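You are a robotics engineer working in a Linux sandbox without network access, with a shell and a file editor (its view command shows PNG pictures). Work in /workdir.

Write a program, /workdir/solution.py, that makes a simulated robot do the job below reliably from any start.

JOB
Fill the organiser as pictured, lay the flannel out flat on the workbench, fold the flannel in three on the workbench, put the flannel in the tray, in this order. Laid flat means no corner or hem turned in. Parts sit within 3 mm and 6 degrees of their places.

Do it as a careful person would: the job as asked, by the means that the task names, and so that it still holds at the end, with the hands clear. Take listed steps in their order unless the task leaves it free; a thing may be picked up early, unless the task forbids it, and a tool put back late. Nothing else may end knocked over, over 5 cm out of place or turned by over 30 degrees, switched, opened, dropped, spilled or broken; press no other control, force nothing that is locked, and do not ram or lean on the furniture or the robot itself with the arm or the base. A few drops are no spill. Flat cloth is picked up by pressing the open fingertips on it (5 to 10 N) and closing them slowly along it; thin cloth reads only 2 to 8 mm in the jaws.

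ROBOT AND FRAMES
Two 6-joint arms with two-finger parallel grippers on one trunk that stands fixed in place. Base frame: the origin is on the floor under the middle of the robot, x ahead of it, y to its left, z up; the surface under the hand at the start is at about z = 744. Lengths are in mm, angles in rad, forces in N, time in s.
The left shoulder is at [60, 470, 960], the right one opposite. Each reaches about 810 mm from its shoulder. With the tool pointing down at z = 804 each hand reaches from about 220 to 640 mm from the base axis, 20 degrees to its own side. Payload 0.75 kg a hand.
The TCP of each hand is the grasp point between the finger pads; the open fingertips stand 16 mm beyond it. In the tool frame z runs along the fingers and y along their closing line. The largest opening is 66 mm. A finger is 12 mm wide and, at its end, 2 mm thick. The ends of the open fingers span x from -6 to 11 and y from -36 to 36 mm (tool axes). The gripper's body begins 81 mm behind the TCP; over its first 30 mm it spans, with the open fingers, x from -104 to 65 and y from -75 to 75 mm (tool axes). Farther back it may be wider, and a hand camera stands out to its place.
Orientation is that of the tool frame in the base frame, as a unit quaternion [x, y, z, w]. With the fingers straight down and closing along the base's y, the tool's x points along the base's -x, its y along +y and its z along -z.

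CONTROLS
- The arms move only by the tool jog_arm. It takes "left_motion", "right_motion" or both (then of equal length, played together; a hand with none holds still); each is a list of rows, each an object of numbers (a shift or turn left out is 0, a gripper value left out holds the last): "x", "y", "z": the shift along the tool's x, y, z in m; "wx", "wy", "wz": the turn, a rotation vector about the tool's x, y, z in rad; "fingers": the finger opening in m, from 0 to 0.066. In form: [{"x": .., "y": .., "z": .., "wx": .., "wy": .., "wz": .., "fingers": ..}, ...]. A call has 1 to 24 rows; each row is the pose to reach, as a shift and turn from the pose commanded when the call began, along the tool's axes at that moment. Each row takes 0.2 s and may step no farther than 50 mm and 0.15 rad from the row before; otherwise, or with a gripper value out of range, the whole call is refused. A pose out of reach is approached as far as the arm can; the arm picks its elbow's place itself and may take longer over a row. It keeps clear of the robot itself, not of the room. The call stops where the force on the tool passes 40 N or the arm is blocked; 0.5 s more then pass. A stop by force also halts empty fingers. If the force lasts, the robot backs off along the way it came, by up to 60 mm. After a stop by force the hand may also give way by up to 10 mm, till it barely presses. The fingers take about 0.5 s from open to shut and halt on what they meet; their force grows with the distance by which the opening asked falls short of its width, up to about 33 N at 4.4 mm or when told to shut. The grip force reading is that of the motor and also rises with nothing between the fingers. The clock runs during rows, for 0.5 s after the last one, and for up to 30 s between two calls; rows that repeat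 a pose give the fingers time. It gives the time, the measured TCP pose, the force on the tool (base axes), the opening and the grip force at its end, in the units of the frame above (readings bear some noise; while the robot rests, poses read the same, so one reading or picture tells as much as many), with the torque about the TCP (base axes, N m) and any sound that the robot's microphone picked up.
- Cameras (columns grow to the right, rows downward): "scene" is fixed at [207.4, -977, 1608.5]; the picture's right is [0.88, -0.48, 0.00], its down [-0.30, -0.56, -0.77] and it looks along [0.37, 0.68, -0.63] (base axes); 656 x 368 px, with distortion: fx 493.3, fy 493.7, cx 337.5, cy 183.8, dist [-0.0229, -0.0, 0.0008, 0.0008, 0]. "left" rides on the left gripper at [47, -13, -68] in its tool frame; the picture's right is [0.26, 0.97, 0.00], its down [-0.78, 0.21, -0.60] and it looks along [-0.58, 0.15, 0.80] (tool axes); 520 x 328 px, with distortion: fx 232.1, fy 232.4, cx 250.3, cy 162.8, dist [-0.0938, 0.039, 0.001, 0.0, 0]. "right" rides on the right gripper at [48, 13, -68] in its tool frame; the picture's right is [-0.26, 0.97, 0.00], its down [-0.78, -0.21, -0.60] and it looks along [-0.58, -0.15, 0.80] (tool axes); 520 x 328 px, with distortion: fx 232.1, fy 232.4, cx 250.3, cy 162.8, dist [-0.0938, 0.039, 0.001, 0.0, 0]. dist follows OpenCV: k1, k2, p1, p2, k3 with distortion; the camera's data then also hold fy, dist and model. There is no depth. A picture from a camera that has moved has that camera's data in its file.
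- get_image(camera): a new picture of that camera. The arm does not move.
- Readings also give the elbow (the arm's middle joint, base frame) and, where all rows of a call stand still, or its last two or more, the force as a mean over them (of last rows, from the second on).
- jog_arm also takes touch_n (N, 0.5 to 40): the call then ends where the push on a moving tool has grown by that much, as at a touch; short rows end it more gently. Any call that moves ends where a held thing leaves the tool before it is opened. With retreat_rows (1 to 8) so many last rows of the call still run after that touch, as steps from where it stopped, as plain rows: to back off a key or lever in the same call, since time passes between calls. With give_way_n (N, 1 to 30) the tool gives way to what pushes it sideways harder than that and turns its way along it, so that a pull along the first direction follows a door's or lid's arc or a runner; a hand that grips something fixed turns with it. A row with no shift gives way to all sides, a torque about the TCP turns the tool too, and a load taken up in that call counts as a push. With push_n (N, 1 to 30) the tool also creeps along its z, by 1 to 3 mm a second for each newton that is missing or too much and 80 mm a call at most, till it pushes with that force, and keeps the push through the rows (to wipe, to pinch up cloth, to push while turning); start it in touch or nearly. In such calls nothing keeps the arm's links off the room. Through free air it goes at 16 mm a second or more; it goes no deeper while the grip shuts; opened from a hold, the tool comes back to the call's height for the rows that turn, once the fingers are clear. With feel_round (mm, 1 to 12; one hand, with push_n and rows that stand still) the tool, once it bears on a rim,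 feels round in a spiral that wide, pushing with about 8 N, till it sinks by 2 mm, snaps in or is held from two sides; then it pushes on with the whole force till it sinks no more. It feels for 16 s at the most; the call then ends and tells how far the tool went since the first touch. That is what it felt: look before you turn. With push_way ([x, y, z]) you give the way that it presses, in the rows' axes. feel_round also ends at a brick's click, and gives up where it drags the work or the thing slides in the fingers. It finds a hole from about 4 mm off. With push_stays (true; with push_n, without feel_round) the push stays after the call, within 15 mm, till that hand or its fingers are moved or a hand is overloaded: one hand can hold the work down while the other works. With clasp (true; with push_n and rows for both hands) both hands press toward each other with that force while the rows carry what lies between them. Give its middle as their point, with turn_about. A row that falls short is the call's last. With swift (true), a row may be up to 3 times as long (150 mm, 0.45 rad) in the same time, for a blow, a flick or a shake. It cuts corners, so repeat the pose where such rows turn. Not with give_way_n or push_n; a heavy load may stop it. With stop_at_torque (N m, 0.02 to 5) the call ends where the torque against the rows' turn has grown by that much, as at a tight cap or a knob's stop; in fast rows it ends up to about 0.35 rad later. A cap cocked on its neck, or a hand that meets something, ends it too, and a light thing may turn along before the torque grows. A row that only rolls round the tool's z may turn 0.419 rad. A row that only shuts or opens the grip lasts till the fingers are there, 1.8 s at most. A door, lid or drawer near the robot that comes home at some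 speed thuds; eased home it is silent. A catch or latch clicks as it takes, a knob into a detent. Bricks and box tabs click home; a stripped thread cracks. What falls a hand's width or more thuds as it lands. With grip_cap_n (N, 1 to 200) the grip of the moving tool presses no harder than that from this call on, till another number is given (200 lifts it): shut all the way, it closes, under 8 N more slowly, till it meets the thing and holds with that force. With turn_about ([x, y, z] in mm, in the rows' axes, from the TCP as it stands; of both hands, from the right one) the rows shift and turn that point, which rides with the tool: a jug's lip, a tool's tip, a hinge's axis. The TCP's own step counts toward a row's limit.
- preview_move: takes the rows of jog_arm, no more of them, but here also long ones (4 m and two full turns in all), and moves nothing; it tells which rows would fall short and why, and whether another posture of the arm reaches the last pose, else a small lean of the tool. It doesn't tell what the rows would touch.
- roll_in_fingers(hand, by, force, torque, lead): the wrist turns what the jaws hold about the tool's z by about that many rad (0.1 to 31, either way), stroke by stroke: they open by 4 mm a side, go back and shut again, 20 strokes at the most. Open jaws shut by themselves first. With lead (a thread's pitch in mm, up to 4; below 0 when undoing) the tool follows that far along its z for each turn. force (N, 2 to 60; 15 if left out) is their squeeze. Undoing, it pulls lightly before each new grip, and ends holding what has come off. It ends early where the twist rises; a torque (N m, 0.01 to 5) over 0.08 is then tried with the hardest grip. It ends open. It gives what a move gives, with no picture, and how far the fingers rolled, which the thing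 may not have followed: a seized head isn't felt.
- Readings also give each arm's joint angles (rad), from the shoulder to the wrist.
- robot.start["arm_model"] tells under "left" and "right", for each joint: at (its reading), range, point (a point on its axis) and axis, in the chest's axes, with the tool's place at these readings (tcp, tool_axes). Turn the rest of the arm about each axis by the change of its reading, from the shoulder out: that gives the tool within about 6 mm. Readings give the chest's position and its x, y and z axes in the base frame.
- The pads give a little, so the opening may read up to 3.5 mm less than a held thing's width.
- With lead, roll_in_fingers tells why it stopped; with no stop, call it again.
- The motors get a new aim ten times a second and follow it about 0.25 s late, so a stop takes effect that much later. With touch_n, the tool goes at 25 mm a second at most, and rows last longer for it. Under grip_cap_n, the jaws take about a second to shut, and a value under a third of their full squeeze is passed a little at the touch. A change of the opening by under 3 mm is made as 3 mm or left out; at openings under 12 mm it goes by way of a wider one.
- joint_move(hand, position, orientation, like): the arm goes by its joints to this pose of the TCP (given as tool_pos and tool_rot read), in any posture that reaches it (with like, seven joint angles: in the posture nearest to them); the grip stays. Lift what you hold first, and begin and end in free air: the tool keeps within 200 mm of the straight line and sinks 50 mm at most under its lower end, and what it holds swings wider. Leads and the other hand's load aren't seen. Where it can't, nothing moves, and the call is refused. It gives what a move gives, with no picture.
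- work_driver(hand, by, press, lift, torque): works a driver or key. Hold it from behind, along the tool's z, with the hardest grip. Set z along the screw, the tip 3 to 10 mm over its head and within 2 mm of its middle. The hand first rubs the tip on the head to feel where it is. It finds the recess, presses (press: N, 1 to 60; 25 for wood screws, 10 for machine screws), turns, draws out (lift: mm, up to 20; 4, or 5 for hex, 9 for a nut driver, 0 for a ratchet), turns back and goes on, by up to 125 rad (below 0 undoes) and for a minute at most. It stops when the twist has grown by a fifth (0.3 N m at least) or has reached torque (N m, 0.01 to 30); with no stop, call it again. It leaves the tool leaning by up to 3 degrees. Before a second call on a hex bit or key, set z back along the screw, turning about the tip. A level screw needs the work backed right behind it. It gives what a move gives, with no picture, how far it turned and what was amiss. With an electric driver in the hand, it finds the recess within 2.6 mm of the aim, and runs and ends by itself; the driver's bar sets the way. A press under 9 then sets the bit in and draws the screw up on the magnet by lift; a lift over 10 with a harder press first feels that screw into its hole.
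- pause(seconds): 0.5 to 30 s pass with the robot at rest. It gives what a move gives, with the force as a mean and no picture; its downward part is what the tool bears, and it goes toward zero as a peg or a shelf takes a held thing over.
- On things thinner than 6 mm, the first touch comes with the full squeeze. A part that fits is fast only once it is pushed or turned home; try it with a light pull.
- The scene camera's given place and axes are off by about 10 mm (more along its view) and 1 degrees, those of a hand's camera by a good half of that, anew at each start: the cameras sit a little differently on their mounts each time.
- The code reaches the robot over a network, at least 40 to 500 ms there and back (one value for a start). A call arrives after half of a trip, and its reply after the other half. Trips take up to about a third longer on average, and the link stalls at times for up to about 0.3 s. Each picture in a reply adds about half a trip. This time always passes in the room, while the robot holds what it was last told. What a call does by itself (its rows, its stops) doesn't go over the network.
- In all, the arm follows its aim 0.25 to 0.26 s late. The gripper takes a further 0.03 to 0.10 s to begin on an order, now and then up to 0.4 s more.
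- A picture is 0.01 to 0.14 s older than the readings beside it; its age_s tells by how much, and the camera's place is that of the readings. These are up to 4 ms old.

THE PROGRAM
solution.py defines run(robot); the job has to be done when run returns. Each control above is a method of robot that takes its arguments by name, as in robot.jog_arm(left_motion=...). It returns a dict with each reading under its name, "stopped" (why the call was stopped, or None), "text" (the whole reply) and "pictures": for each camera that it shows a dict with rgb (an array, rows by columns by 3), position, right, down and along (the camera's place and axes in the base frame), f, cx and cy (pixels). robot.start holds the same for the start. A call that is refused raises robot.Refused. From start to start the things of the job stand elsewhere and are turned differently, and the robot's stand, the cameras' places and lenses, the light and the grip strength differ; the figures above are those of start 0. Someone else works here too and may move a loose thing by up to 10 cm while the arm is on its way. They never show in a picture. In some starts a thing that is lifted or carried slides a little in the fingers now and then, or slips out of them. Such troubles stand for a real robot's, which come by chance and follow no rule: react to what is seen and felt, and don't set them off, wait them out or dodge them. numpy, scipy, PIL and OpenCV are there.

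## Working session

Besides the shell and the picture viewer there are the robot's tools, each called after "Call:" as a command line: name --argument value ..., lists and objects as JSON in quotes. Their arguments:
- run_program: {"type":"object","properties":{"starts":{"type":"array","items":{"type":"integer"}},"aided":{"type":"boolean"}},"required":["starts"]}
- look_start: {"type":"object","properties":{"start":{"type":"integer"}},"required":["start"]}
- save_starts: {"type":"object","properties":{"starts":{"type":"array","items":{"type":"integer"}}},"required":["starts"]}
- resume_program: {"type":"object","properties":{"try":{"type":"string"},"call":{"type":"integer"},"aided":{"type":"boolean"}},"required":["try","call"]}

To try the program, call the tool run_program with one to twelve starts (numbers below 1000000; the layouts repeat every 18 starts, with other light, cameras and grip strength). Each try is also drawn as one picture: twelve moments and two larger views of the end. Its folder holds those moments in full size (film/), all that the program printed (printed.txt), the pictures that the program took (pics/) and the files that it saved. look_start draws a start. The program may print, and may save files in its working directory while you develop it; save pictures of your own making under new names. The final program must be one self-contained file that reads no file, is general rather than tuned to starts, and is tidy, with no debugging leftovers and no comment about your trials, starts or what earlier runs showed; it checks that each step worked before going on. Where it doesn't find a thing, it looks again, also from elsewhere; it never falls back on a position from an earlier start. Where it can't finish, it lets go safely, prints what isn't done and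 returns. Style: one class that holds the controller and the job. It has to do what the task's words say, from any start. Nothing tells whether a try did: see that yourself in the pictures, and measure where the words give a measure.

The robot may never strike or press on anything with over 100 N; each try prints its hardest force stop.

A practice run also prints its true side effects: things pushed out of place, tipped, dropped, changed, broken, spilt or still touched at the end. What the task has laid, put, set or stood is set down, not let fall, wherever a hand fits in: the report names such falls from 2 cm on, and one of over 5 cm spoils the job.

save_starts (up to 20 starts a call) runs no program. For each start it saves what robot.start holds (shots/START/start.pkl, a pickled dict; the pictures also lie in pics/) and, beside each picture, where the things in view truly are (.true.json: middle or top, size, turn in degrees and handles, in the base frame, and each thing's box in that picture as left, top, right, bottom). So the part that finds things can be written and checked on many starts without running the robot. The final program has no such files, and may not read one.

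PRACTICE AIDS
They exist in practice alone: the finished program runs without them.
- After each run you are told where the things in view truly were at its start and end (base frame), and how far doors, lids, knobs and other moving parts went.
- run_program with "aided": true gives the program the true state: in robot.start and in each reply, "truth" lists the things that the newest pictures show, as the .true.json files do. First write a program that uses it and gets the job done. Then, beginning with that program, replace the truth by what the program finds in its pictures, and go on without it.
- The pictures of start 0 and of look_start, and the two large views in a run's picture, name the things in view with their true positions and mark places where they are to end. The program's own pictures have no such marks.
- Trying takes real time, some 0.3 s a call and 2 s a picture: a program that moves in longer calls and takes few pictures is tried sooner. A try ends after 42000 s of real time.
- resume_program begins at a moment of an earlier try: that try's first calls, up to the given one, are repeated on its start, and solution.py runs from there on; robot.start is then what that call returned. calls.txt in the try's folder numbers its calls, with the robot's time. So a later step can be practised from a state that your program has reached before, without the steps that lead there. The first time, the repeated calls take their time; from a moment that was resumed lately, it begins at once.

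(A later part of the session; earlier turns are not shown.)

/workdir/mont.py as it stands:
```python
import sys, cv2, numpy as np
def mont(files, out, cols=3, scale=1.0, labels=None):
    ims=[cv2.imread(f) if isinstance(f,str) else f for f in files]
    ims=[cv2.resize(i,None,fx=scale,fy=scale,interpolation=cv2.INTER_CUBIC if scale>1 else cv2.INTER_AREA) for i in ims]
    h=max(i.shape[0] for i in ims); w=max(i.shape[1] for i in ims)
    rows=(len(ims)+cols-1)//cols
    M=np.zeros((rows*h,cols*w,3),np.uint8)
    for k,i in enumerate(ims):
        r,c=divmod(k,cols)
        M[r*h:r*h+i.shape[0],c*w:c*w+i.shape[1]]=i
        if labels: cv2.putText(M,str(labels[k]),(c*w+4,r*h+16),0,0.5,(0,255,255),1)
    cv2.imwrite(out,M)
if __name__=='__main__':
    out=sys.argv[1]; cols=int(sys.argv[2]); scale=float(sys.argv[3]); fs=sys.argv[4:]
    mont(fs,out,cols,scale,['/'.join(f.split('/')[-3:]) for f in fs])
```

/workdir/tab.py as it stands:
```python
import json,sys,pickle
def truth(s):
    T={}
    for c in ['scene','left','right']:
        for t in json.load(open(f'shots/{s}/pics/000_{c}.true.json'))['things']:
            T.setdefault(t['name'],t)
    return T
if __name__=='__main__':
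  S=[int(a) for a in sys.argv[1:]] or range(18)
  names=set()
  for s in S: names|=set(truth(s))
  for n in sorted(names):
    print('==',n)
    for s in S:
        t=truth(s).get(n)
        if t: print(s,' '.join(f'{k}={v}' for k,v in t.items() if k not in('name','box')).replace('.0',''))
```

View /workdir/tmp/a.png

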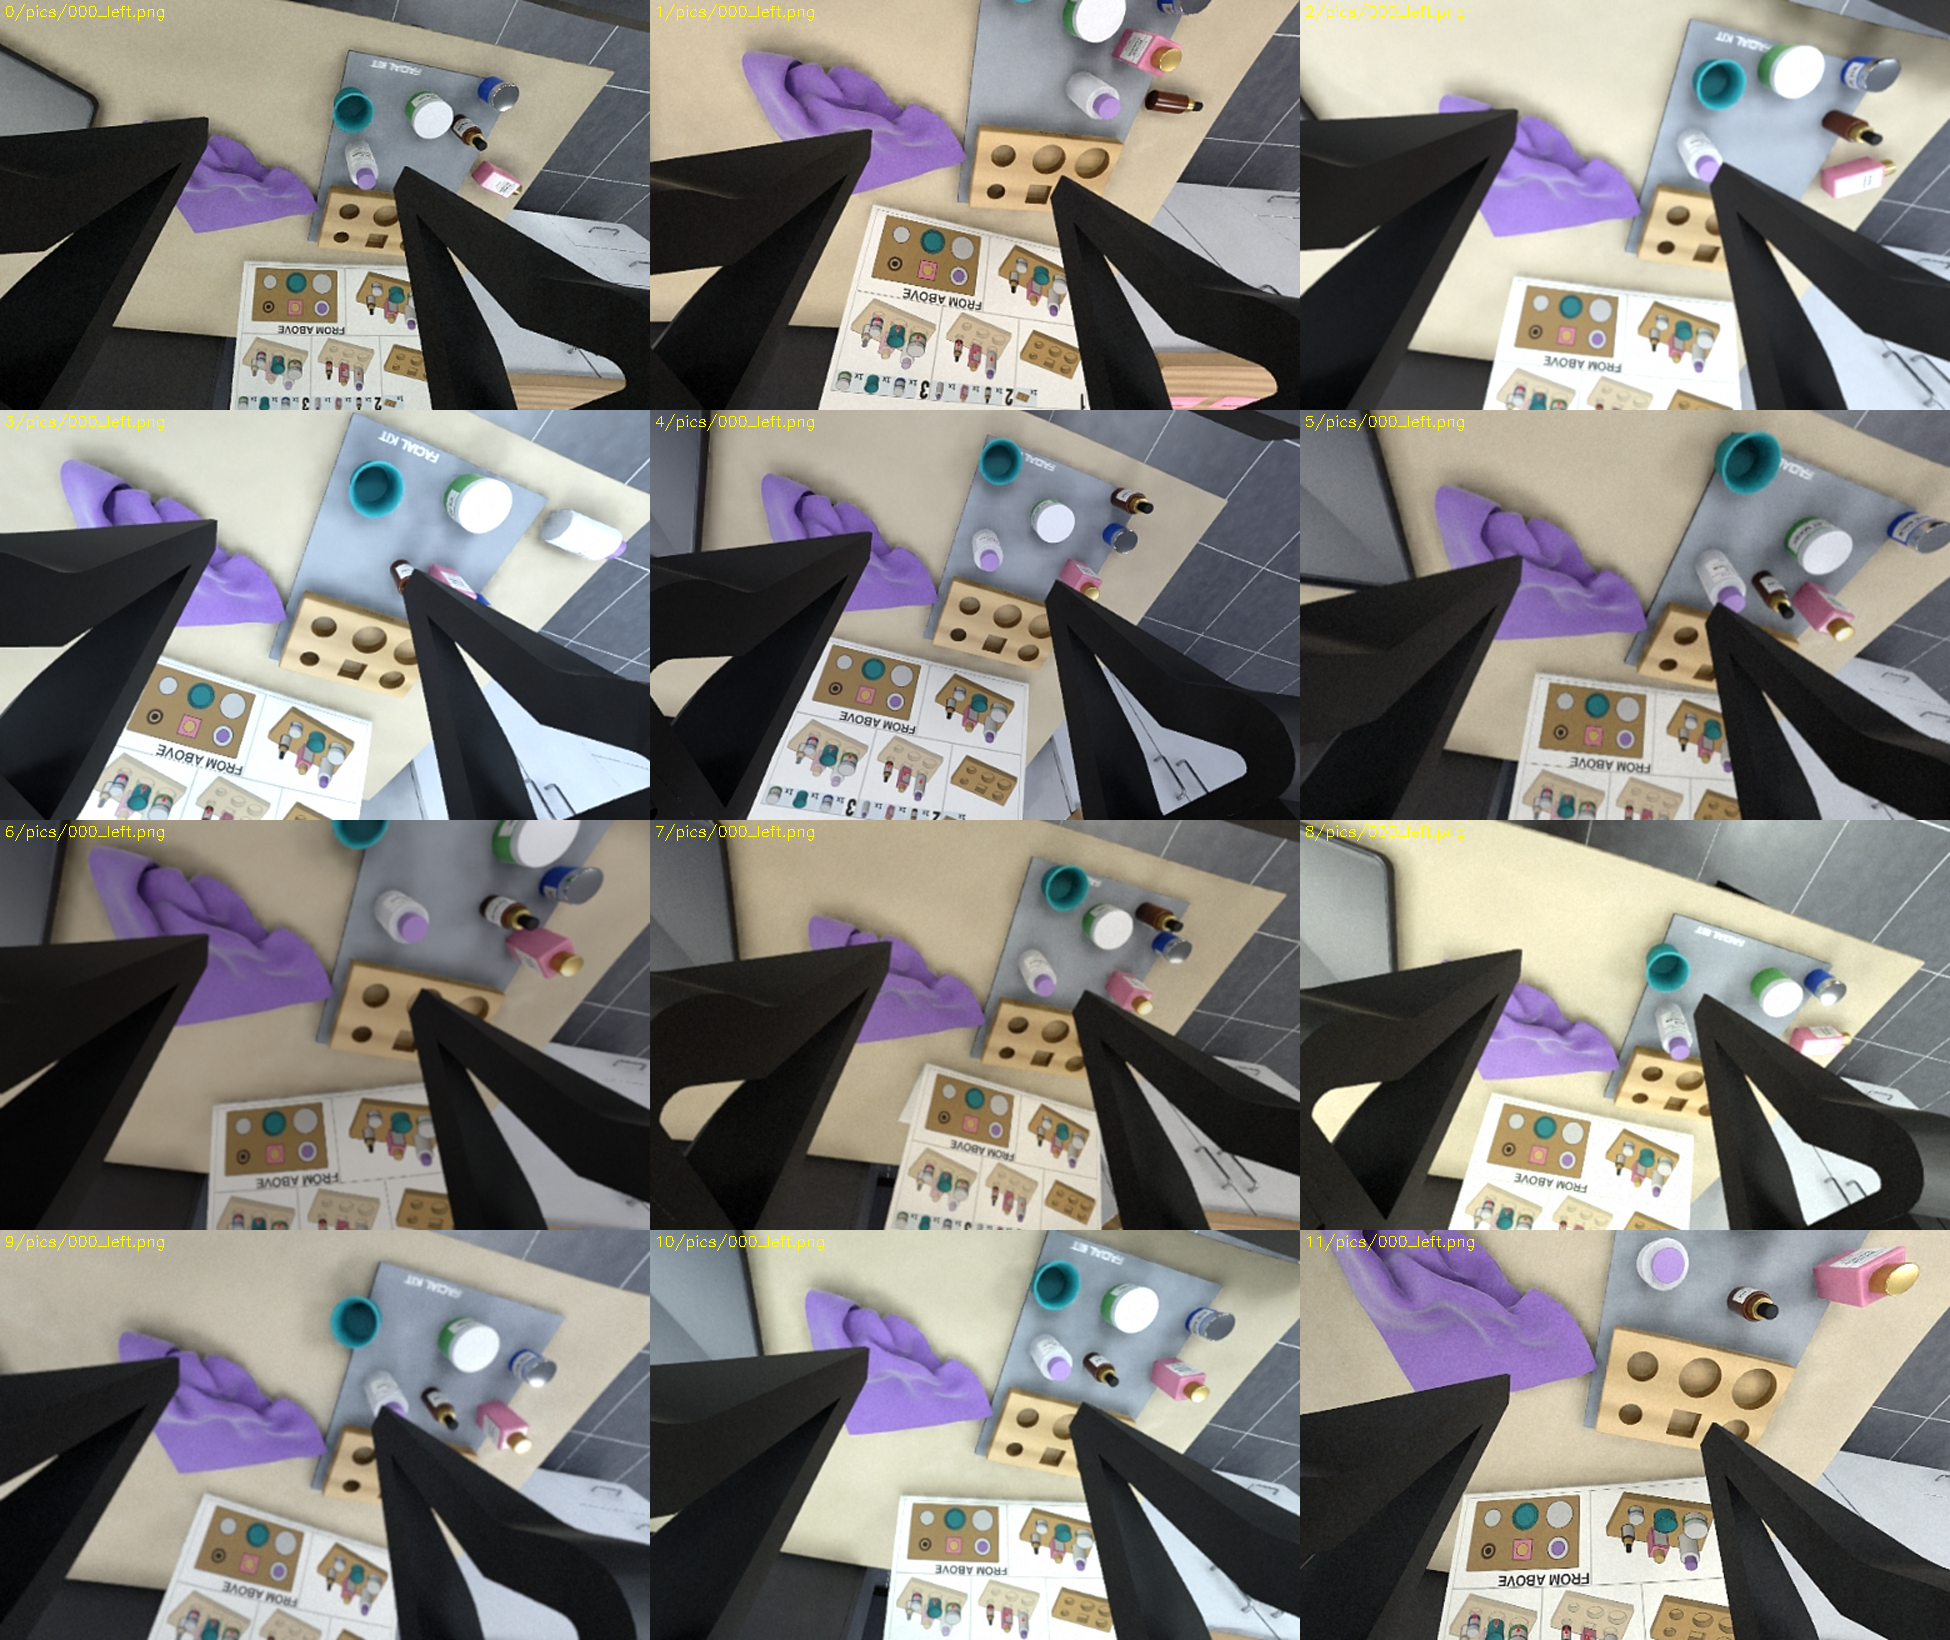

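```bash
cd /workdir; cat > t1.py <<'E'
import pickle,numpy as np
from scipy.spatial.transform import Rotation as R
from tab import truth
np.set_printoptions(precision=2,suppress=True,linewidth=200)
for s in range(18):
    d=pickle.load(open(f'shots/{s}/start.pkl','rb'))
    o=f'{s:2d} '
    for h in ['left','right']:
        p=d['pictures'][h]; Rt=R.from_quat(d[h+'_tool_rot']).as_matrix()
        o+=f"{Rt.T@(p['position']-d[h+'_tool_pos'])} {Rt.T@p['along']} f={p['f']} {p['rgb'].shape[:2]} k1={p['dist'][0]} | "
    p=d['pictures']['scene']
    print(o,p['position'],p['f'],p['rgb'].shape[:2])
print()
for s in range(18):
    T=truth(s); b=T['workbench']; 
    f=T['flannel']['own_corners']; 
    a=np.arctan2(*(np.array(T['facial kit board']['centre'][:2])-b['top'][:2])[::-1])
    yaw=np.radians(b['yaw']+90); Rz=R.from_euler('z',yaw).as_matrix()
    o=f'{s:2d} '
    for n in ['facial kit board','facial organiser','flannel','tray','facial leaflet']:
        if n in T: o+=f"{n[-6:]} {(Rz.T@(np.array(T[n]['centre'])-b['top'])).round()} {T[n].get('yaw',0)-b['yaw']} "
    print(o)
E
python3 t1.py
```

```text
 0 [ 46.26 -13.03 -68.21] [-0.58  0.15  0.8 ] f=232.1 (328, 520) k1=-0.0938 | [ 48.33  12.14 -67.8 ] [-0.58 -0.15  0.8 ] f=232.1 (328, 520) k1=-0.0938 |  [ 207.4 -977.  1608.5] 493.3 (368, 656)
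 1 [ 46.59 -13.37 -68.31] [-0.58  0.15  0.8 ] f=232.1 (328, 520) k1=-0.0938 | [ 47.99  12.1  -67.82] [-0.58 -0.15  0.8 ] f=232.1 (328, 520) k1=-0.0938 |  [-138.3 1268.9 1660.7] 499.4 (368, 656)
 2 [ 46.23 -13.26 -68.7 ] [-0.58  0.15  0.8 ] f=232.1 (328, 520) k1=-0.0938 | [ 48.21  11.7  -68.01] [-0.58 -0.15  0.8 ] f=232.1 (328, 520) k1=-0.0938 |  [  56.5  562.9 1892.5] 362.0 (368, 656)
 3 [ 46.45 -13.11 -67.97] [-0.58  0.15  0.8 ] f=232.1 (328, 520) k1=-0.0938 | [ 48.53  11.99 -68.  ] [-0.58 -0.15  0.8 ] f=232.1 (328, 520) k1=-0.0938 |  [ 233.1  869.6 1625.3] 378.7 (368, 656)
 4 [ 46.87 -13.58 -68.22] [-0.58  0.16  0.8 ] f=232.1 (328, 520) k1=-0.0938 | [ 48.07  12.03 -67.99] [-0.58 -0.15  0.8 ] f=232.1 (328, 520) k1=-0.0938 |  [  -6.9 1239.6 1791.1] 477.2 (368, 656)
 5 [ 46.83 -13.2  -68.27] [-0.58  0.15  0.8 ] f=232.1 (328, 520) k1=-0.0938 | [ 48.17  12.   -68.11] [-0.58 -0.15  0.8 ] f=232.1 (328, 520) k1=-0.0938 |  [  88.5 1058.4 1548.5] 359.2 (368, 656)
 6 [ 46.87 -13.16 -68.5 ] [-0.57  0.15  0.8 ] f=232.1 (328, 520) k1=-0.0938 | [ 48.17  12.23 -68.09] [-0.57 -0.15  0.8 ] f=232.1 (328, 520) k1=-0.0938 |  [ 289.5 -944.2 1573.9] 499.4 (368, 656)
 7 [ 46.76 -12.91 -68.47] [-0.58  0.15  0.8 ] f=232.1 (328, 520) k1=-0.0938 | [ 48.18  12.13 -67.99] [-0.58 -0.15  0.8 ] f=232.1 (328, 520) k1=-0.0938 |  [ 236.5  916.5 1722.5] 346.3 (368, 656)
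 8 [ 46.62 -13.31 -68.17] [-0.58  0.15  0.8 ] f=232.1 (328, 520) k1=-0.0938 | [ 47.83  11.94 -67.9 ] [-0.58 -0.15  0.8 ] f=232.1 (328, 520) k1=-0.0938 |  [-151.  -697.8 2088.2] 499.4 (368, 656)
 9 [ 46.84 -13.09 -68.18] [-0.58  0.15  0.8 ] f=232.1 (328, 520) k1=-0.0938 | [ 48.11  11.94 -67.79] [-0.58 -0.15  0.8 ] f=232.1 (328, 520) k1=-0.0938 |  [ 440.8  990.9 1587.5] 371.4 (368, 656)
10 [ 46.39 -13.06 -68.29] [-0.58  0.15  0.8 ] f=232.1 (328, 520) k1=-0.0938 | [ 47.97  12.24 -67.59] [-0.58 -0.15  0.8 ] f=232.1 (328, 520) k1=-0.0938 |  [-383.5  813.6 1925.2] 483.5 (368, 656)
11 [ 46.67 -13.18 -68.44] [-0.58  0.15  0.8 ] f=232.1 (328, 520) k1=-0.0938 | [ 48.27  12.07 -68.17] [-0.58 -0.15  0.8 ] f=232.1 (328, 520) k1=-0.0938 |  [  451.6 -1430.3  2218.6] 499.4 (368, 656)
12 [ 46.47 -13.06 -68.11] [-0.58  0.15  0.8 ] f=232.1 (328, 520) k1=-0.0938 | [ 47.71  11.96 -68.17] [-0.58 -0.15  0.8 ] f=232.1 (328, 520) k1=-0.0938 |  [  16.   940.5 2082.2] 428.4 (368, 656)
13 [ 46.57 -13.4  -68.28] [-0.58  0.15  0.8 ] f=232.1 (328, 520) k1=-0.0938 | [ 48.    12.07 -67.97] [-0.58 -0.15  0.8 ] f=232.1 (328, 520) k1=-0.0938 |  [-194.5  712.3 2126.5] 426.4 (368, 656)
14 [ 46.94 -12.82 -68.31] [-0.58  0.15  0.8 ] f=232.1 (328, 520) k1=-0.0938 | [ 48.1   12.24 -67.7 ] [-0.58 -0.15  0.8 ] f=232.1 (328, 520) k1=-0.0938 |  [-579.  1149.7 1960.8] 499.4 (368, 656)
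15 [ 46.73 -13.33 -68.13] [-0.58  0.15  0.8 ] f=232.1 (328, 520) k1=-0.0938 | [ 48.23  11.94 -67.79] [-0.58 -0.15  0.8 ] f=232.1 (328, 520) k1=-0.0938 |  [ 178.  -988.8 1551.2] 499.4 (368, 656)
16 [ 46.63 -13.2  -68.17] [-0.58  0.15  0.8 ] f=232.1 (328, 520) k1=-0.0938 | [ 48.    12.11 -68.04] [-0.58 -0.15  0.8 ] f=232.1 (328, 520) k1=-0.0938 |  [ 238.   892.7 1697.4] 342.4 (368, 656)
17 [ 46.7  -13.13 -68.24] [-0.58  0.15  0.8 ] f=232.1 (328, 520) k1=-0.0938 | [ 48.    11.97 -67.57] [-0.58 -0.15  0.8 ] f=232.1 (328, 520) k1=-0.0938 |  [  13.6  818.2 2185.5] 413.4 (368, 656)

 0  board [-192.  344.    4.] 0.0 lannel [-151.   48.   18.] 88.0 tray [-162. -264.   10.] -27.0 
 1  board [-190.  345.    4.] 0.0 aniser [-95. 345.  21.] 0.0 lannel [-151.   49.   17.] 84.0 tray [-151. -337.   10.] -25.0 
 2  board [-190.  345.    4.] 0.0 aniser [-96. 345.  21.] 0.0 lannel [-152.   49.   17.] 83.0 tray [-187. -342.   10.] 19.0 
 3  board [-188.  346.    4.] 0.0 aniser [-93. 345.  21.] 0.0 lannel [-151.   50.   17.] 91.0 tray [-167. -333.   10.] -17.0 
 4  board [-188.  347.    4.] 0.0 aniser [-93. 345.  21.] 0.0 lannel [-151.   50.   18.] 91.0 tray [-190. -239.   10.] -12.0 
 5  board [-188.  346.    4.] 0.0 aniser [-93. 345.  21.] 0.0 lannel [-151.   50.   17.] 91.0 tray [-203. -206.   10.] 7.0 
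 6  board [-189.  346.    4.] 0.0 aniser [-95. 346.  21.] 0.0 lannel [-152.   50.   17.] 83.0 tray [-186. -207.   10.] -23.0 
 7  board [-189.  345.    4.] 0.0 aniser [-94. 345.  21.] 0.0 lannel [-151.   50.   17.] 89.0 tray [-182. -263.   10.] -5.0 
 8  board [-191.  344.    4.] 0.0 aniser [-96. 344.  21.] 0.0 lannel [-151.   48.   17.] 91.0 tray [-198. -215.   10.] -5.0 
 9  board [-189.  345.    4.] 0.0 aniser [-94. 345.  21.] 0.0 lannel [-151.   49.   17.] 89.0 
10  board [-192.  344.    4.] 0.0 aniser [-97. 345.  21.] 0.0 lannel [-151.   48.   17.] 88.0 tray [-134. -226.   10.] 3.0 
11  board [-193.  343.    4.] 0.0 aniser [-97. 344.  21.] 0.0 lannel [-151.   47.   17.] 85.0 tray [-180. -263.   10.] -29.0 eaflet [174. 281. 133.] 18.0 
12  board [-190.  345.    4.] 0.0 aniser [-95. 345.  21.] 0.0 lannel [-151.   49.   17.] 92.0 tray [-176. -272.   10.] -23.0 
13  board [-191.  345.    4.] 0.0 aniser [-95. 345.  21.] 0.0 lannel [-152.   49.   17.] 84.0 tray [-211. -321.   10.] -5.0 
14  board [-190.  345.    4.] 0.0 lannel [-152.   49.   17.] 91.0 tray [-202. -354.   10.] -13.0 
15  board [-189.  345.    4.] 0.0 lannel [-151.   49.   17.] 88.0 tray [-157. -234.   10.] -17.0 
16  board [-190.  345.    4.] 0.0 aniser [-95. 345.  21.] 0.0 lannel [-151.   49.   17.] 90.0 tray [-152. -234.   10.] 2.0 eaflet [135. 237. 133.] -12.0 
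17  board [-192.  344.    4.] 0.0 aniser [-97. 345.  21.] 0.0 lannel [-151.   48.   17.] 96.0 tray [-158. -345.   10.] 3.0 
```

```bash
cd /workdir; cat > solution.py <<'E'
import numpy as np, pickle, time
from scipy.spatial.transform import Rotation as Rot

DOWN=np.diag([-1.,1,-1])
def down(yaw=0,pitch=0):
    return Rot.from_euler('z',yaw,degrees=True).as_matrix()@Rot.from_euler('y',pitch,degrees=True).as_matrix()@DOWN
class C:
    def __init__(s,robot):
        s.r=robot; s.last=robot.start; s.log=[robot.start]
        s.cmd={h:s.pose(h) for h in('left','right')}
    def pose(s,h):
        return np.array(s.last[h+'_tool_pos'],float),Rot.from_quat(s.last[h+'_tool_rot']).as_matrix()
    def move(s,h,p,R,f=None,step=40,**kw):
        p0,R0=s.cmd[h]; p=np.array(p,float)
        d=R0.T@(p-p0); w=Rot.from_matrix(R0.T@R).as_rotvec()
        n=int(max(1,np.ceil(np.linalg.norm(d)/step),np.ceil(np.linalg.norm(w)/0.14)))
        rows=[]
        for i in range(1,n+1):
            a=d*i/n/1000; b=w*i/n
            row=dict(x=a[0],y=a[1],z=a[2],wx=b[0],wy=b[1],wz=b[2])
            if f is not None: row['fingers']=f/1000
            rows.append({k:float(v) for k,v in row.items()})
        t=time.time()
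        s.last=s.r.jog_arm(**{h+'_motion':rows},**kw); s.log.append(s.last)
        s.cmd[h]=(p,R)
        q,Q=s.pose(h)
        print(h,'t',s.last['time_s'],'real %.1f'%(time.time()-t),'cmd',p,'err',(q-p).round(1),np.degrees(Rot.from_matrix(Q@R.T).as_rotvec()).round(1),'F',s.last[h+'_contact_force'],s.last['stopped'],list(s.last['pictures']),s.last[h+'_opening'])
    def pic(s,c):
        t=time.time()
        r=s.r.get_image(camera=c); s.log.append(r); print('pic',c,'%.1f'%(time.time()-t),[k for k in r if k not in('text',)])
def run(robot):
    c=C(robot)
    print([k for k in dir(robot) if not k.startswith('_')])
    c.move('right',[300,-300,1050],down())
    print(c.last['text'])
    c.move('left',[330,380,1000],down()); c.pic('left'); print(c.log[-1]['text'])
    c.move('left',[450,380,1000],down(0,30)); c.pic('left')
    c.move('left',[450,380,1000],down(0,30),f=0); c.pic('left')
    c.move('left',[450,380,1000],down(0,30),f=33); c.pic('left')
    c.move('left',[540,390,900],down(0,20),f=66); c.pic('left')
    c.move('left',[540,390,860],down(0,0)); c.pic('left')
    c.move('left',[540,390,860],down(45,0)); c.pic('left')
    c.move('left',[540,390,860],down(-45,0)); c.pic('left')
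    c.move('left',[540,390,860],down(-90,0)); c.pic('left')
    c.move('left',[540,390,900],down(-180,0)); c.pic('left')
    c.move('left',[540,390,950],down(-90,0))
    c.move('left',[540,330,960],down(0,-20)); c.pic('left')
    c.move('left',[600,380,930],down(0,-30)); c.pic('left')
    c.move('left',[600,230,930],down(0,-30)); c.pic('left')
    c.move('left',[640,380,990],down(0,-40)); c.pic('left')
    c.move('left',[640,230,990],down(0,-40)); c.pic('left')
    c.move('left',[500,100,950],down(0,20)); c.pic('left')
    c.pic('scene')
    print(robot.preview_move(left_motion=[dict(x=-0.4,z=0.1)])['text'])
    pickle.dump(c.log,open('log.pkl','wb'))
E
```

```text
(no output)
```

Call:
run_program --starts '[4]' --aided true

```text
start 4: the program ran to its end; ended at 44 s after 36 calls; force stops 0; side effects: none; picture: runs/003_start4/film.png
truly, at the start (base frame, mm): cleanser bottle middle [408.0, 319.0, 788.0], turned -91.0 degrees; rose toner flask middle [411.0, 468.0, 786.0], turned -91.0 degrees; serum dropper bottle middle [288.0, 482.0, 783.0], turned -61.0 degrees; clay mask pot middle [345.0, 393.0, 767.0], turned 2.0 degrees; mask mixing cup middle [297.0, 298.0, 766.0], turned -156.0 degrees; eye balm pot middle [338.0, 501.0, 765.0], turned -177.0 degrees; flannel middle [476.0, 96.0, 754.0], its own corners [[493.0, 3.0, 739.0], [489.0, 74.0, 739.0], [525.0, 277.0, 747.0], [619.0, 53.0, 740.0]], 41% lying open; workbench top [626.0, 43.0, 736.0], turned -91.0 degrees; cloth tray top [432.0, -193.0, 740.0], turned -103.0 degrees; facial kit board middle [444.0, 393.0, 740.0], turned -91.0 degrees; tray middle [432.0, -193.0, 746.0], turned -103.0 degrees; facial organiser middle [539.0, 390.0, 757.0], turned -91.0 degrees
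truly, at the end (base frame, mm): cleanser bottle middle [408.0, 319.0, 788.0], turned -91.0 degrees; rose toner flask middle [411.0, 468.0, 786.0], turned -91.0 degrees; serum dropper bottle middle [288.0, 482.0, 783.0], turned -61.0 degrees; clay mask pot middle [345.0, 393.0, 767.0], turned 2.0 degrees; mask mixing cup middle [297.0, 298.0, 766.0], turned -156.0 degrees; eye balm pot middle [338.0, 501.0, 765.0], turned -177.0 degrees; flannel middle [476.0, 96.0, 754.0], its own corners [[493.0, 3.0, 739.0], [489.0, 74.0, 739.0], [525.0, 277.0, 747.0], [619.0, 53.0, 740.0]], 41% lying open; workbench top [626.0, 43.0, 736.0], turned -91.0 degrees; facial leaflet middle [760.0, 294.0, 869.0], turned -91.0 degrees; facial organiser middle [539.0, 390.0, 757.0], turned -91.0 degrees; facial kit board middle [444.0, 393.0, 740.0], turned -91.0 degrees; tray middle [432.0, -193.0, 746.0], turned -103.0 degrees
d [ 450.  380. 1000.] err [ 1.2 -0.4  4.2] [-0.3  0.1  0.1] F [-4.8, 0.6, -0.2] None [] 33.0
pic left 0.5 ['stopped', 'taken', 'truth', 'pictures']
left t 11.1 real 1.0 cmd [540. 390. 900.] err [-1.4 -3.1  2.6] [-0.2  1.   0. ] F [-16.2, 1.1, 0.0] None [] 66.0
pic left 0.6 ['stopped', 'taken', 'truth', 'pictures']
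left t 13.0 real 0.9 cmd [540. 390. 860.] err [-0.7 -0.7 -9.6] [-0.1  1.6  0.3] F [14.7, -2.6, -3.7] None [] 66.0
pic left 0.5 ['stopped', 'taken', 'truth', 'pictures']
left t 15.4 real 1.2 cmd [540. 390. 860.] err [ -2.2   0.  -10.8] [-0.1  1.3  0. ] F [12.7, -1.9, -3.5] None [] 66.0
pic left 0.5 ['stopped', 'taken', 'truth', 'pictures']
left t 19.1 real 1.8 cmd [540. 390. 860.] err [ -3.7  -0.2 -10.9] [-0.1  1.5  0.1] F [5.8, -1.3, -4.2] None [] 66.0
pic left 0.7 ['stopped', 'taken', 'truth', 'pictures']
left t 21.6 real 1.2 cmd [540. 390. 860.] err [ -2.7   0.  -10.2] [-0.   1.5  0.8] F [-0.8, 0.6, -5.0] None [] 66.0
pic left 0.6 ['stopped', 'taken', 'truth', 'pictures']
left t 25.3 real 1.8 cmd [540. 390. 900.] err [ -3.2  -1.1 -14.7] [-0.   1.7  0.3] F [2.8, -0.4, -6.7] None [] 66.0
pic left 0.7 ['stopped', 'taken', 'truth', 'pictures']
left t 29.1 real 1.9 cmd [540. 390. 950.] err [ -1.8  -0.4 -14.2] [-0.2  1.9 -0.3] F [6.3, -0.4, -5.4] None [] 66.0
left t 32.4 real 1.7 cmd [540. 330. 960.] err [-0.4 -1.  -9.8] [-0.1  1.4 -0. ] F [15.4, -4.9, 0.5] None [] 66.0
pic left 0.8 ['stopped', 'taken', 'truth', 'pictures']
left t 34.2 real 0.8 cmd [600. 380. 930.] err [-1.6 -2.   1.7] [-0.5  0.2  0.5] F [0.7, -0.7, 3.5] None [] 66.0
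pic left 0.6 ['stopped', 'taken', 'truth', 'pictures']
left t 36.3 real 1.0 cmd [600. 230. 930.] err [-5.  -1.3 -2.2] [-0.1  0.3 -0.3] F [-11.7, 6.2, -1.2] None [] 66.0
pic left 0.7 ['stopped', 'taken', 'truth', 'pictures']
left t 38.5 real 1.1 cmd [640. 380. 990.] err [ -0.9   4.5 -14.2] [0.3 1.6 0.5] F [15.6, -4.0, -0.7] None [] 66.0
pic left 0.7 ['stopped', 'taken', 'truth', 'pictures']
left t 40.6 real 1.0 cmd [640. 230. 990.] err [-3.7 -2.7 -1.9] [-0.1  0.7 -0.3] F [-13.5, 6.5, -2.8] None [] 66.0
pic left 0.6 ['stopped', 'taken', 'truth', 'pictures']
left t 42.9 real 1.1 cmd [500. 100. 950.] err [62.2 60.3 17.8] [  0.3 -27.3  -0.3] F [-9.2, 5.9, -0.7] None [] 66.0
pic left 0.5 ['stopped', 'taken', 'truth', 'pictures']
pic scene 0.7 ['stopped', 'taken', 'truth', 'pictures']
left hand would fall short: row 1 (row 1: the arm is stretched; short by 412.0 mm and 0.0 rad; no clear posture reaches the last pose from here)
```

```bash
cd /workdir; ls runs/003_start4 runs/003_start4/*/; head -60 runs/003_start4/printed.txt; head -5 runs/003_start4/calls.txt | cut -c1-300; python3 mont.py tmp/a.png 4 0.95 runs/003_start4/pics/*_left.png
```

```text
runs/003_start4:
calls.txt
film
film.png
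log.pkl
pics
printed.txt
solution.py

runs/003_start4/film/:
00_0s.png
01_6s.png
02_6s.png
03_11s.png
04_19s.png
05_25s.png
06_25s.png
07_32s.png
08_39s.png
09_44s.png
10_44s.png
11_44s.png

runs/003_start4/pics/:
000_left.json
000_left.png
000_right.json
000_right.png
000_scene.json
000_scene.png
003_left.json
003_left.png
006_left.json
006_left.png
008_left.json
008_left.png
010_left.json
010_left.png
013_left.json
013_left.png
015_left.json
015_left.png
017_left.json
017_left.png
020_left.json
020_left.png
022_left.json
022_left.png
025_left.json
025_left.png
029_left.json
029_left.png
031_left.json
031_left.png
033_left.json
033_left.png
036_left.json
036_left.png
038_left.json
038_left.png
040_left.json
040_left.png
041_scene.json
041_scene.png
['Refused', 'start']
right t 1.9 real 1.1 cmd [ 300. -300. 1050.] err [-1.2  0.8 -1.7] [0.  0.3 0. ] F [7.7, 5.3, 2.9] None [] 66.0
time_s: 1.9
left_tool_pos: [332.7, 253.0, 1091.2]
left_tool_rot: [0.002, 1.0, 0.003, -0.005]
left_contact_force: [3.9, -3.6, 4.4]
left_wrist_torque: [0.25, 0.22, -0.01]
left_opening: 66.0
left_grasp_force: 0.1
left_joint angles: [0.672, -0.024, 0.0, 1.496, 0.002, 1.682, 0.668]
left_elbow: [100.9, 437.0, 1261.0]
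right_tool_pos: [298.8, -299.2, 1048.3]
right_tool_rot: [0.0, 1.0, 0.0, -0.003]
right_contact_force: [7.7, 5.3, 2.9]
right_wrist_torque: [-0.24, 0.11, -0.03]
right_opening: 66.0
right_grasp_force: 0.1
right_joint angles: [0.618, -0.211, 0.0, 1.841, 0.005, 1.518, 0.616]
right_elbow: [56.0, -473.1, 1266.1]
right joints allow a turn about the tool's z of: [2.443, -3.665]
chest position: [0.0, -0.0, 960.1]
chest axes: [[1.0, 0.0, 0.0], [0.0, 1.0, 0.0], [0.0, 0.0, 1.0]]
left t 3.5 real 0.9 cmd [ 330.  380. 1000.] err [-0.4  0.2  1.1] [0.1 0.5 0.1] F [8.4, -2.8, 2.2] None [] 66.0
pic left 0.6 ['stopped', 'taken', 'truth', 'pictures']
taken
left t 5.5 real 1.0 cmd [ 450.  380. 1000.] err [0.1 0.6 3.5] [-0.1 -0.1  0.1] F [-12.7, 1.8, -2.8] None [] 66.0
pic left 0.7 ['stopped', 'taken', 'truth', 'pictures']
left t 7.4 real 0.9 cmd [ 450.  380. 1000.] err [1.3 0.2 4. ] [-0.1  0.   0. ] F [-14.3, 2.6, -4.2] None [] 0.0
pic left 0.5 ['stopped', 'taken', 'truth', 'pictures']
left t 9.0 real 0.7 cmd [ 450.  380. 1000.] err [ 1.2 -0.4  4.2] [-0.3  0.1  0.1] F [-4.8, 0.6, -0.2] None [] 33.0
pic left 0.5 ['stopped', 'taken', 'truth', 'pictures']
left t 11.1 real 1.0 cmd [540. 390. 900.] err [-1.4 -3.1  2.6] [-0.2  1.   0. ] F [-16.2, 1.1, 0.0] None [] 66.0
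pic left 0.6 ['stopped', 'taken', 'truth', 'pictures']
left t 13.0 real 0.9 cmd [540. 390. 860.] err [-0.7 -0.7 -9.6] [-0.1  1.6  0.3] F [14.7, -2.6, -3.7] None [] 66.0
pic left 0.5 ['stopped', 'taken', 'truth', 'pictures']
left t 15.4 real 1.2 cmd [540. 390. 860.] err [ -2.2   0.  -10.8] [-0.1  1.3  0. ] F [12.7, -1.9, -3.5] None [] 66.0
pic left 0.5 ['stopped', 'taken', 'truth', 'pictures']
left t 19.1 real 1.8 cmd [540. 390. 860.] err [ -3.7  -0.2 -10.9] [-0.1  1.5  0.1] F [5.8, -1.3, -4.2] None [] 66.0
pic left 0.7 ['stopped', 'taken', 'truth', 'pictures']
left t 21.6 real 1.2 cmd [540. 390. 860.] err [ -2.7   0.  -10.2] [-0.   1.5  0.8] F [-0.8, 0.6, -5.0] None [] 66.0
pic left 0.6 ['stopped', 'taken', 'truth', 'pictures']
left t 25.3 real 1.8 cmd [540. 390. 900.] err [ -3.2  -1.1 -14.7] [-0.   1.7  0.3] F [2.8, -0.4, -6.7] None [] 66.0
pic left 0.7 ['stopped', 'taken', 'truth', 'pictures']
left t 29.1 real 1.9 cmd [540. 390. 950.] err [ -1.8  -0.4 -14.2] [-0.2  1.9 -0.3] F [6.3, -0.4, -5.4] None [] 66.0
left t 32.4 real 1.7 cmd [540. 330. 960.] err [-0.4 -1.  -9.8] [-0.1  1.4 -0. ] F [15.4, -4.9, 0.5] None [] 66.0
pic left 0.8 ['stopped', 'taken', 'truth', 'pictures']
left t 34.2 real 0.8 cmd [600. 380. 930.] err [-1.6 -2.   1.7] [-0.5  0.2  0.5] F [0.7, -0.7, 3.5] None [] 66.0
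pic left 0.6 ['stopped', 'taken', 'truth', 'pictures']
left t 36.3 real 1.0 cmd [600. 230. 930.] err [-5.  -1.3 -2.2] [-0.1  0.3 -0.3] F [-11.7, 6.2, -1.2] None [] 66.0
pic left 0.7 ['stopped', 'taken', 'truth', 'pictures']
left t 38.5 real 1.1 cmd [640. 380. 990.] err [ -0.9   4.5 -14.2] [0.3 1.6 0.5] F [15.6, -4.0, -0.7] None [] 66.0
pic left 0.7 ['stopped', 'taken', 'truth', 'pictures']
left t 40.6 real 1.0 cmd [640. 230. 990.] err [-3.7 -2.7 -1.9] [-0.1  0.7 -0.3] F [-13.5, 6.5, -2.8] None [] 66.0
pic left 0.6 ['stopped', 'taken', 'truth', 'pictures']
left t 42.9 real 1.1 cmd [500. 100. 950.] err [62.2 60.3 17.8] [  0.3 -27.3  -0.3] F [-9.2, 5.9, -0.7] None [] 66.0
pic left 0.5 ['stopped', 'taken', 'truth', 'pictures']
pic scene 0.7 ['stopped', 'taken', 'truth', 'pictures']
left hand would fall short: row 1 (row 1: the arm is stretched; short by 412.0 mm and 0.0 rad; no clear posture reaches the last pose from here)
1 1.9 s jog_arm
2 3.5 s jog_arm
3 3.8 s get_image
4 5.5 s jog_arm
5 5.8 s get_image
```

View /workdir/tmp/a.png

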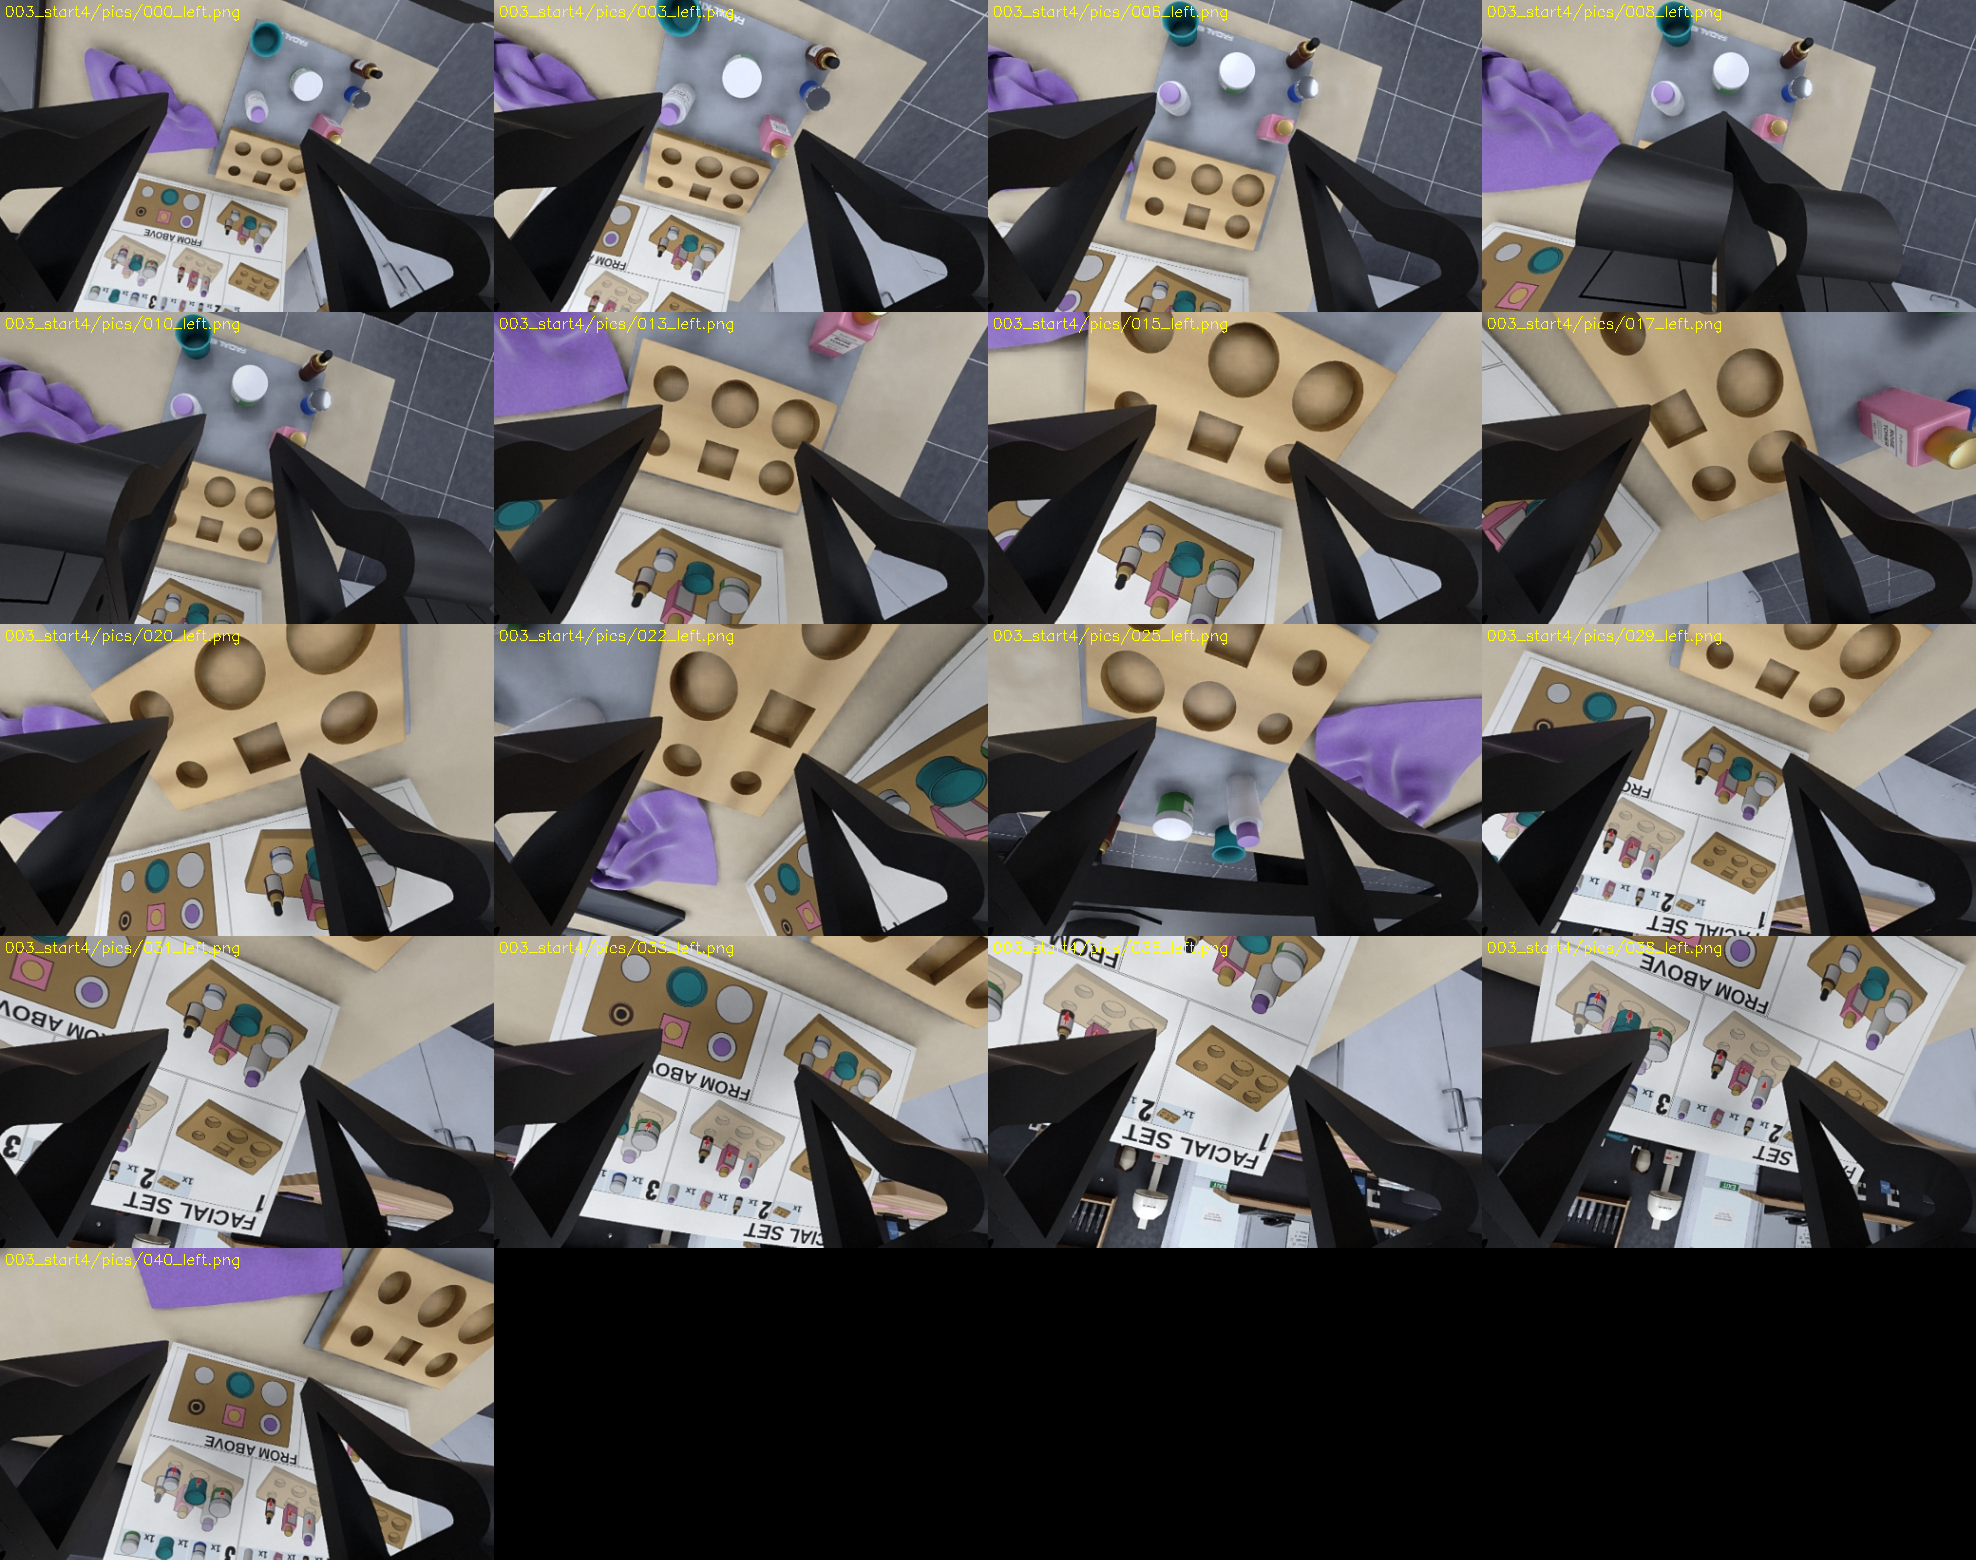

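View /workdir/runs/003_start4/film.png

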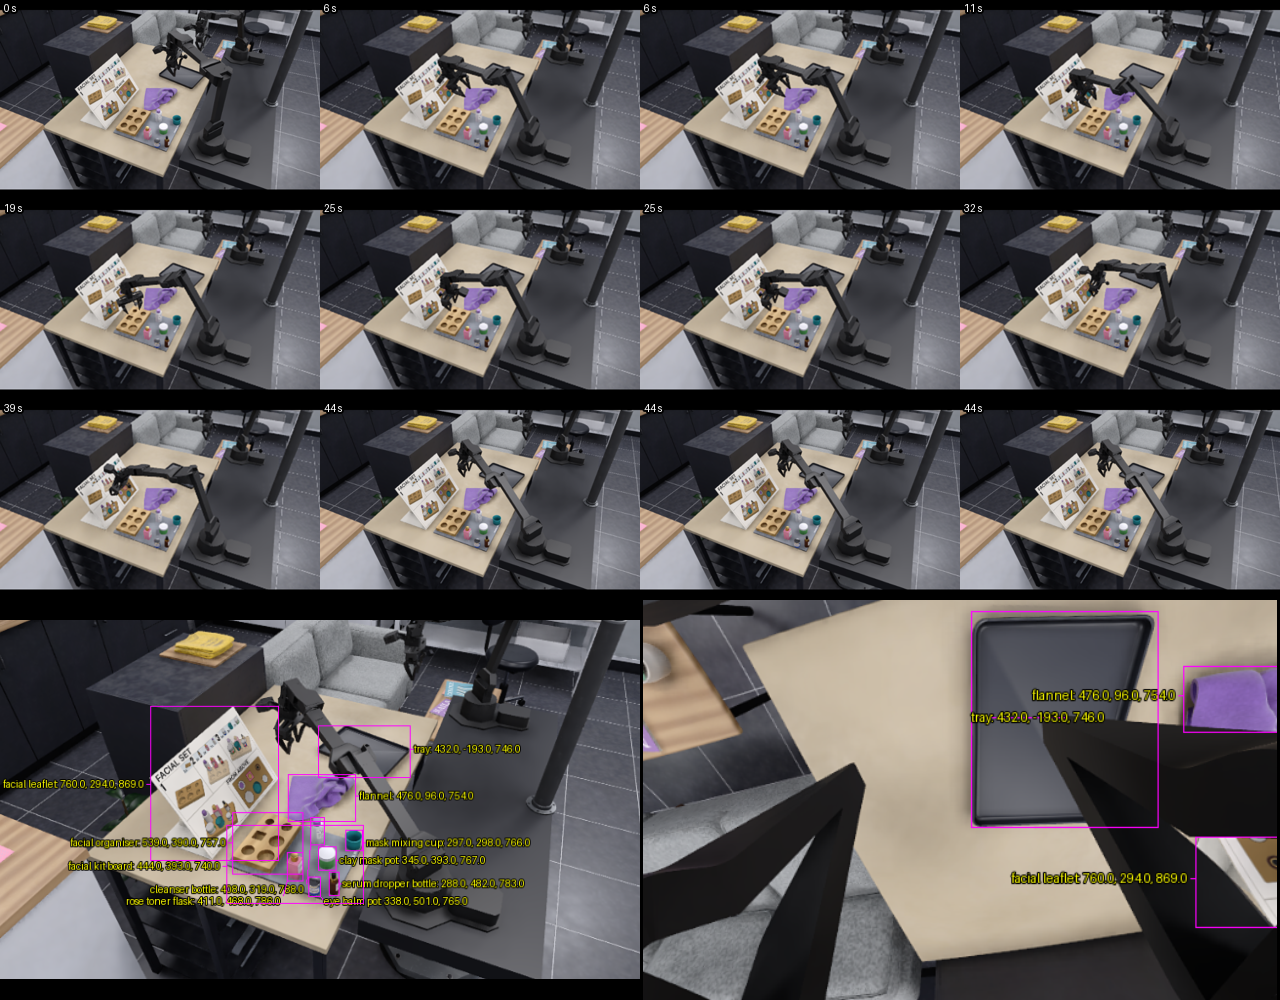

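```bash
cd /workdir; python3 -c "
import cv2,numpy as np
from mont import mont
P='runs/003_start4/pics/'
a=cv2.imread(P+'015_left.png')[180:328,90:300][::-1,::-1]
b=cv2.imread(P+'038_left.png')[0:200,60:330][::-1,::-1]
c=cv2.imread(P+'003_left.png')[0:180,140:390][::-1,::-1]
d=cv2.imread(P+'025_left.png')[120:270,90:310][::-1,::-1]
mont([cv2.resize(i,(900,640),interpolation=cv2.INTER_CUBIC) for i in (a,b,c,d)],'tmp/a.png',2)
"
```

```text
(no output)
```

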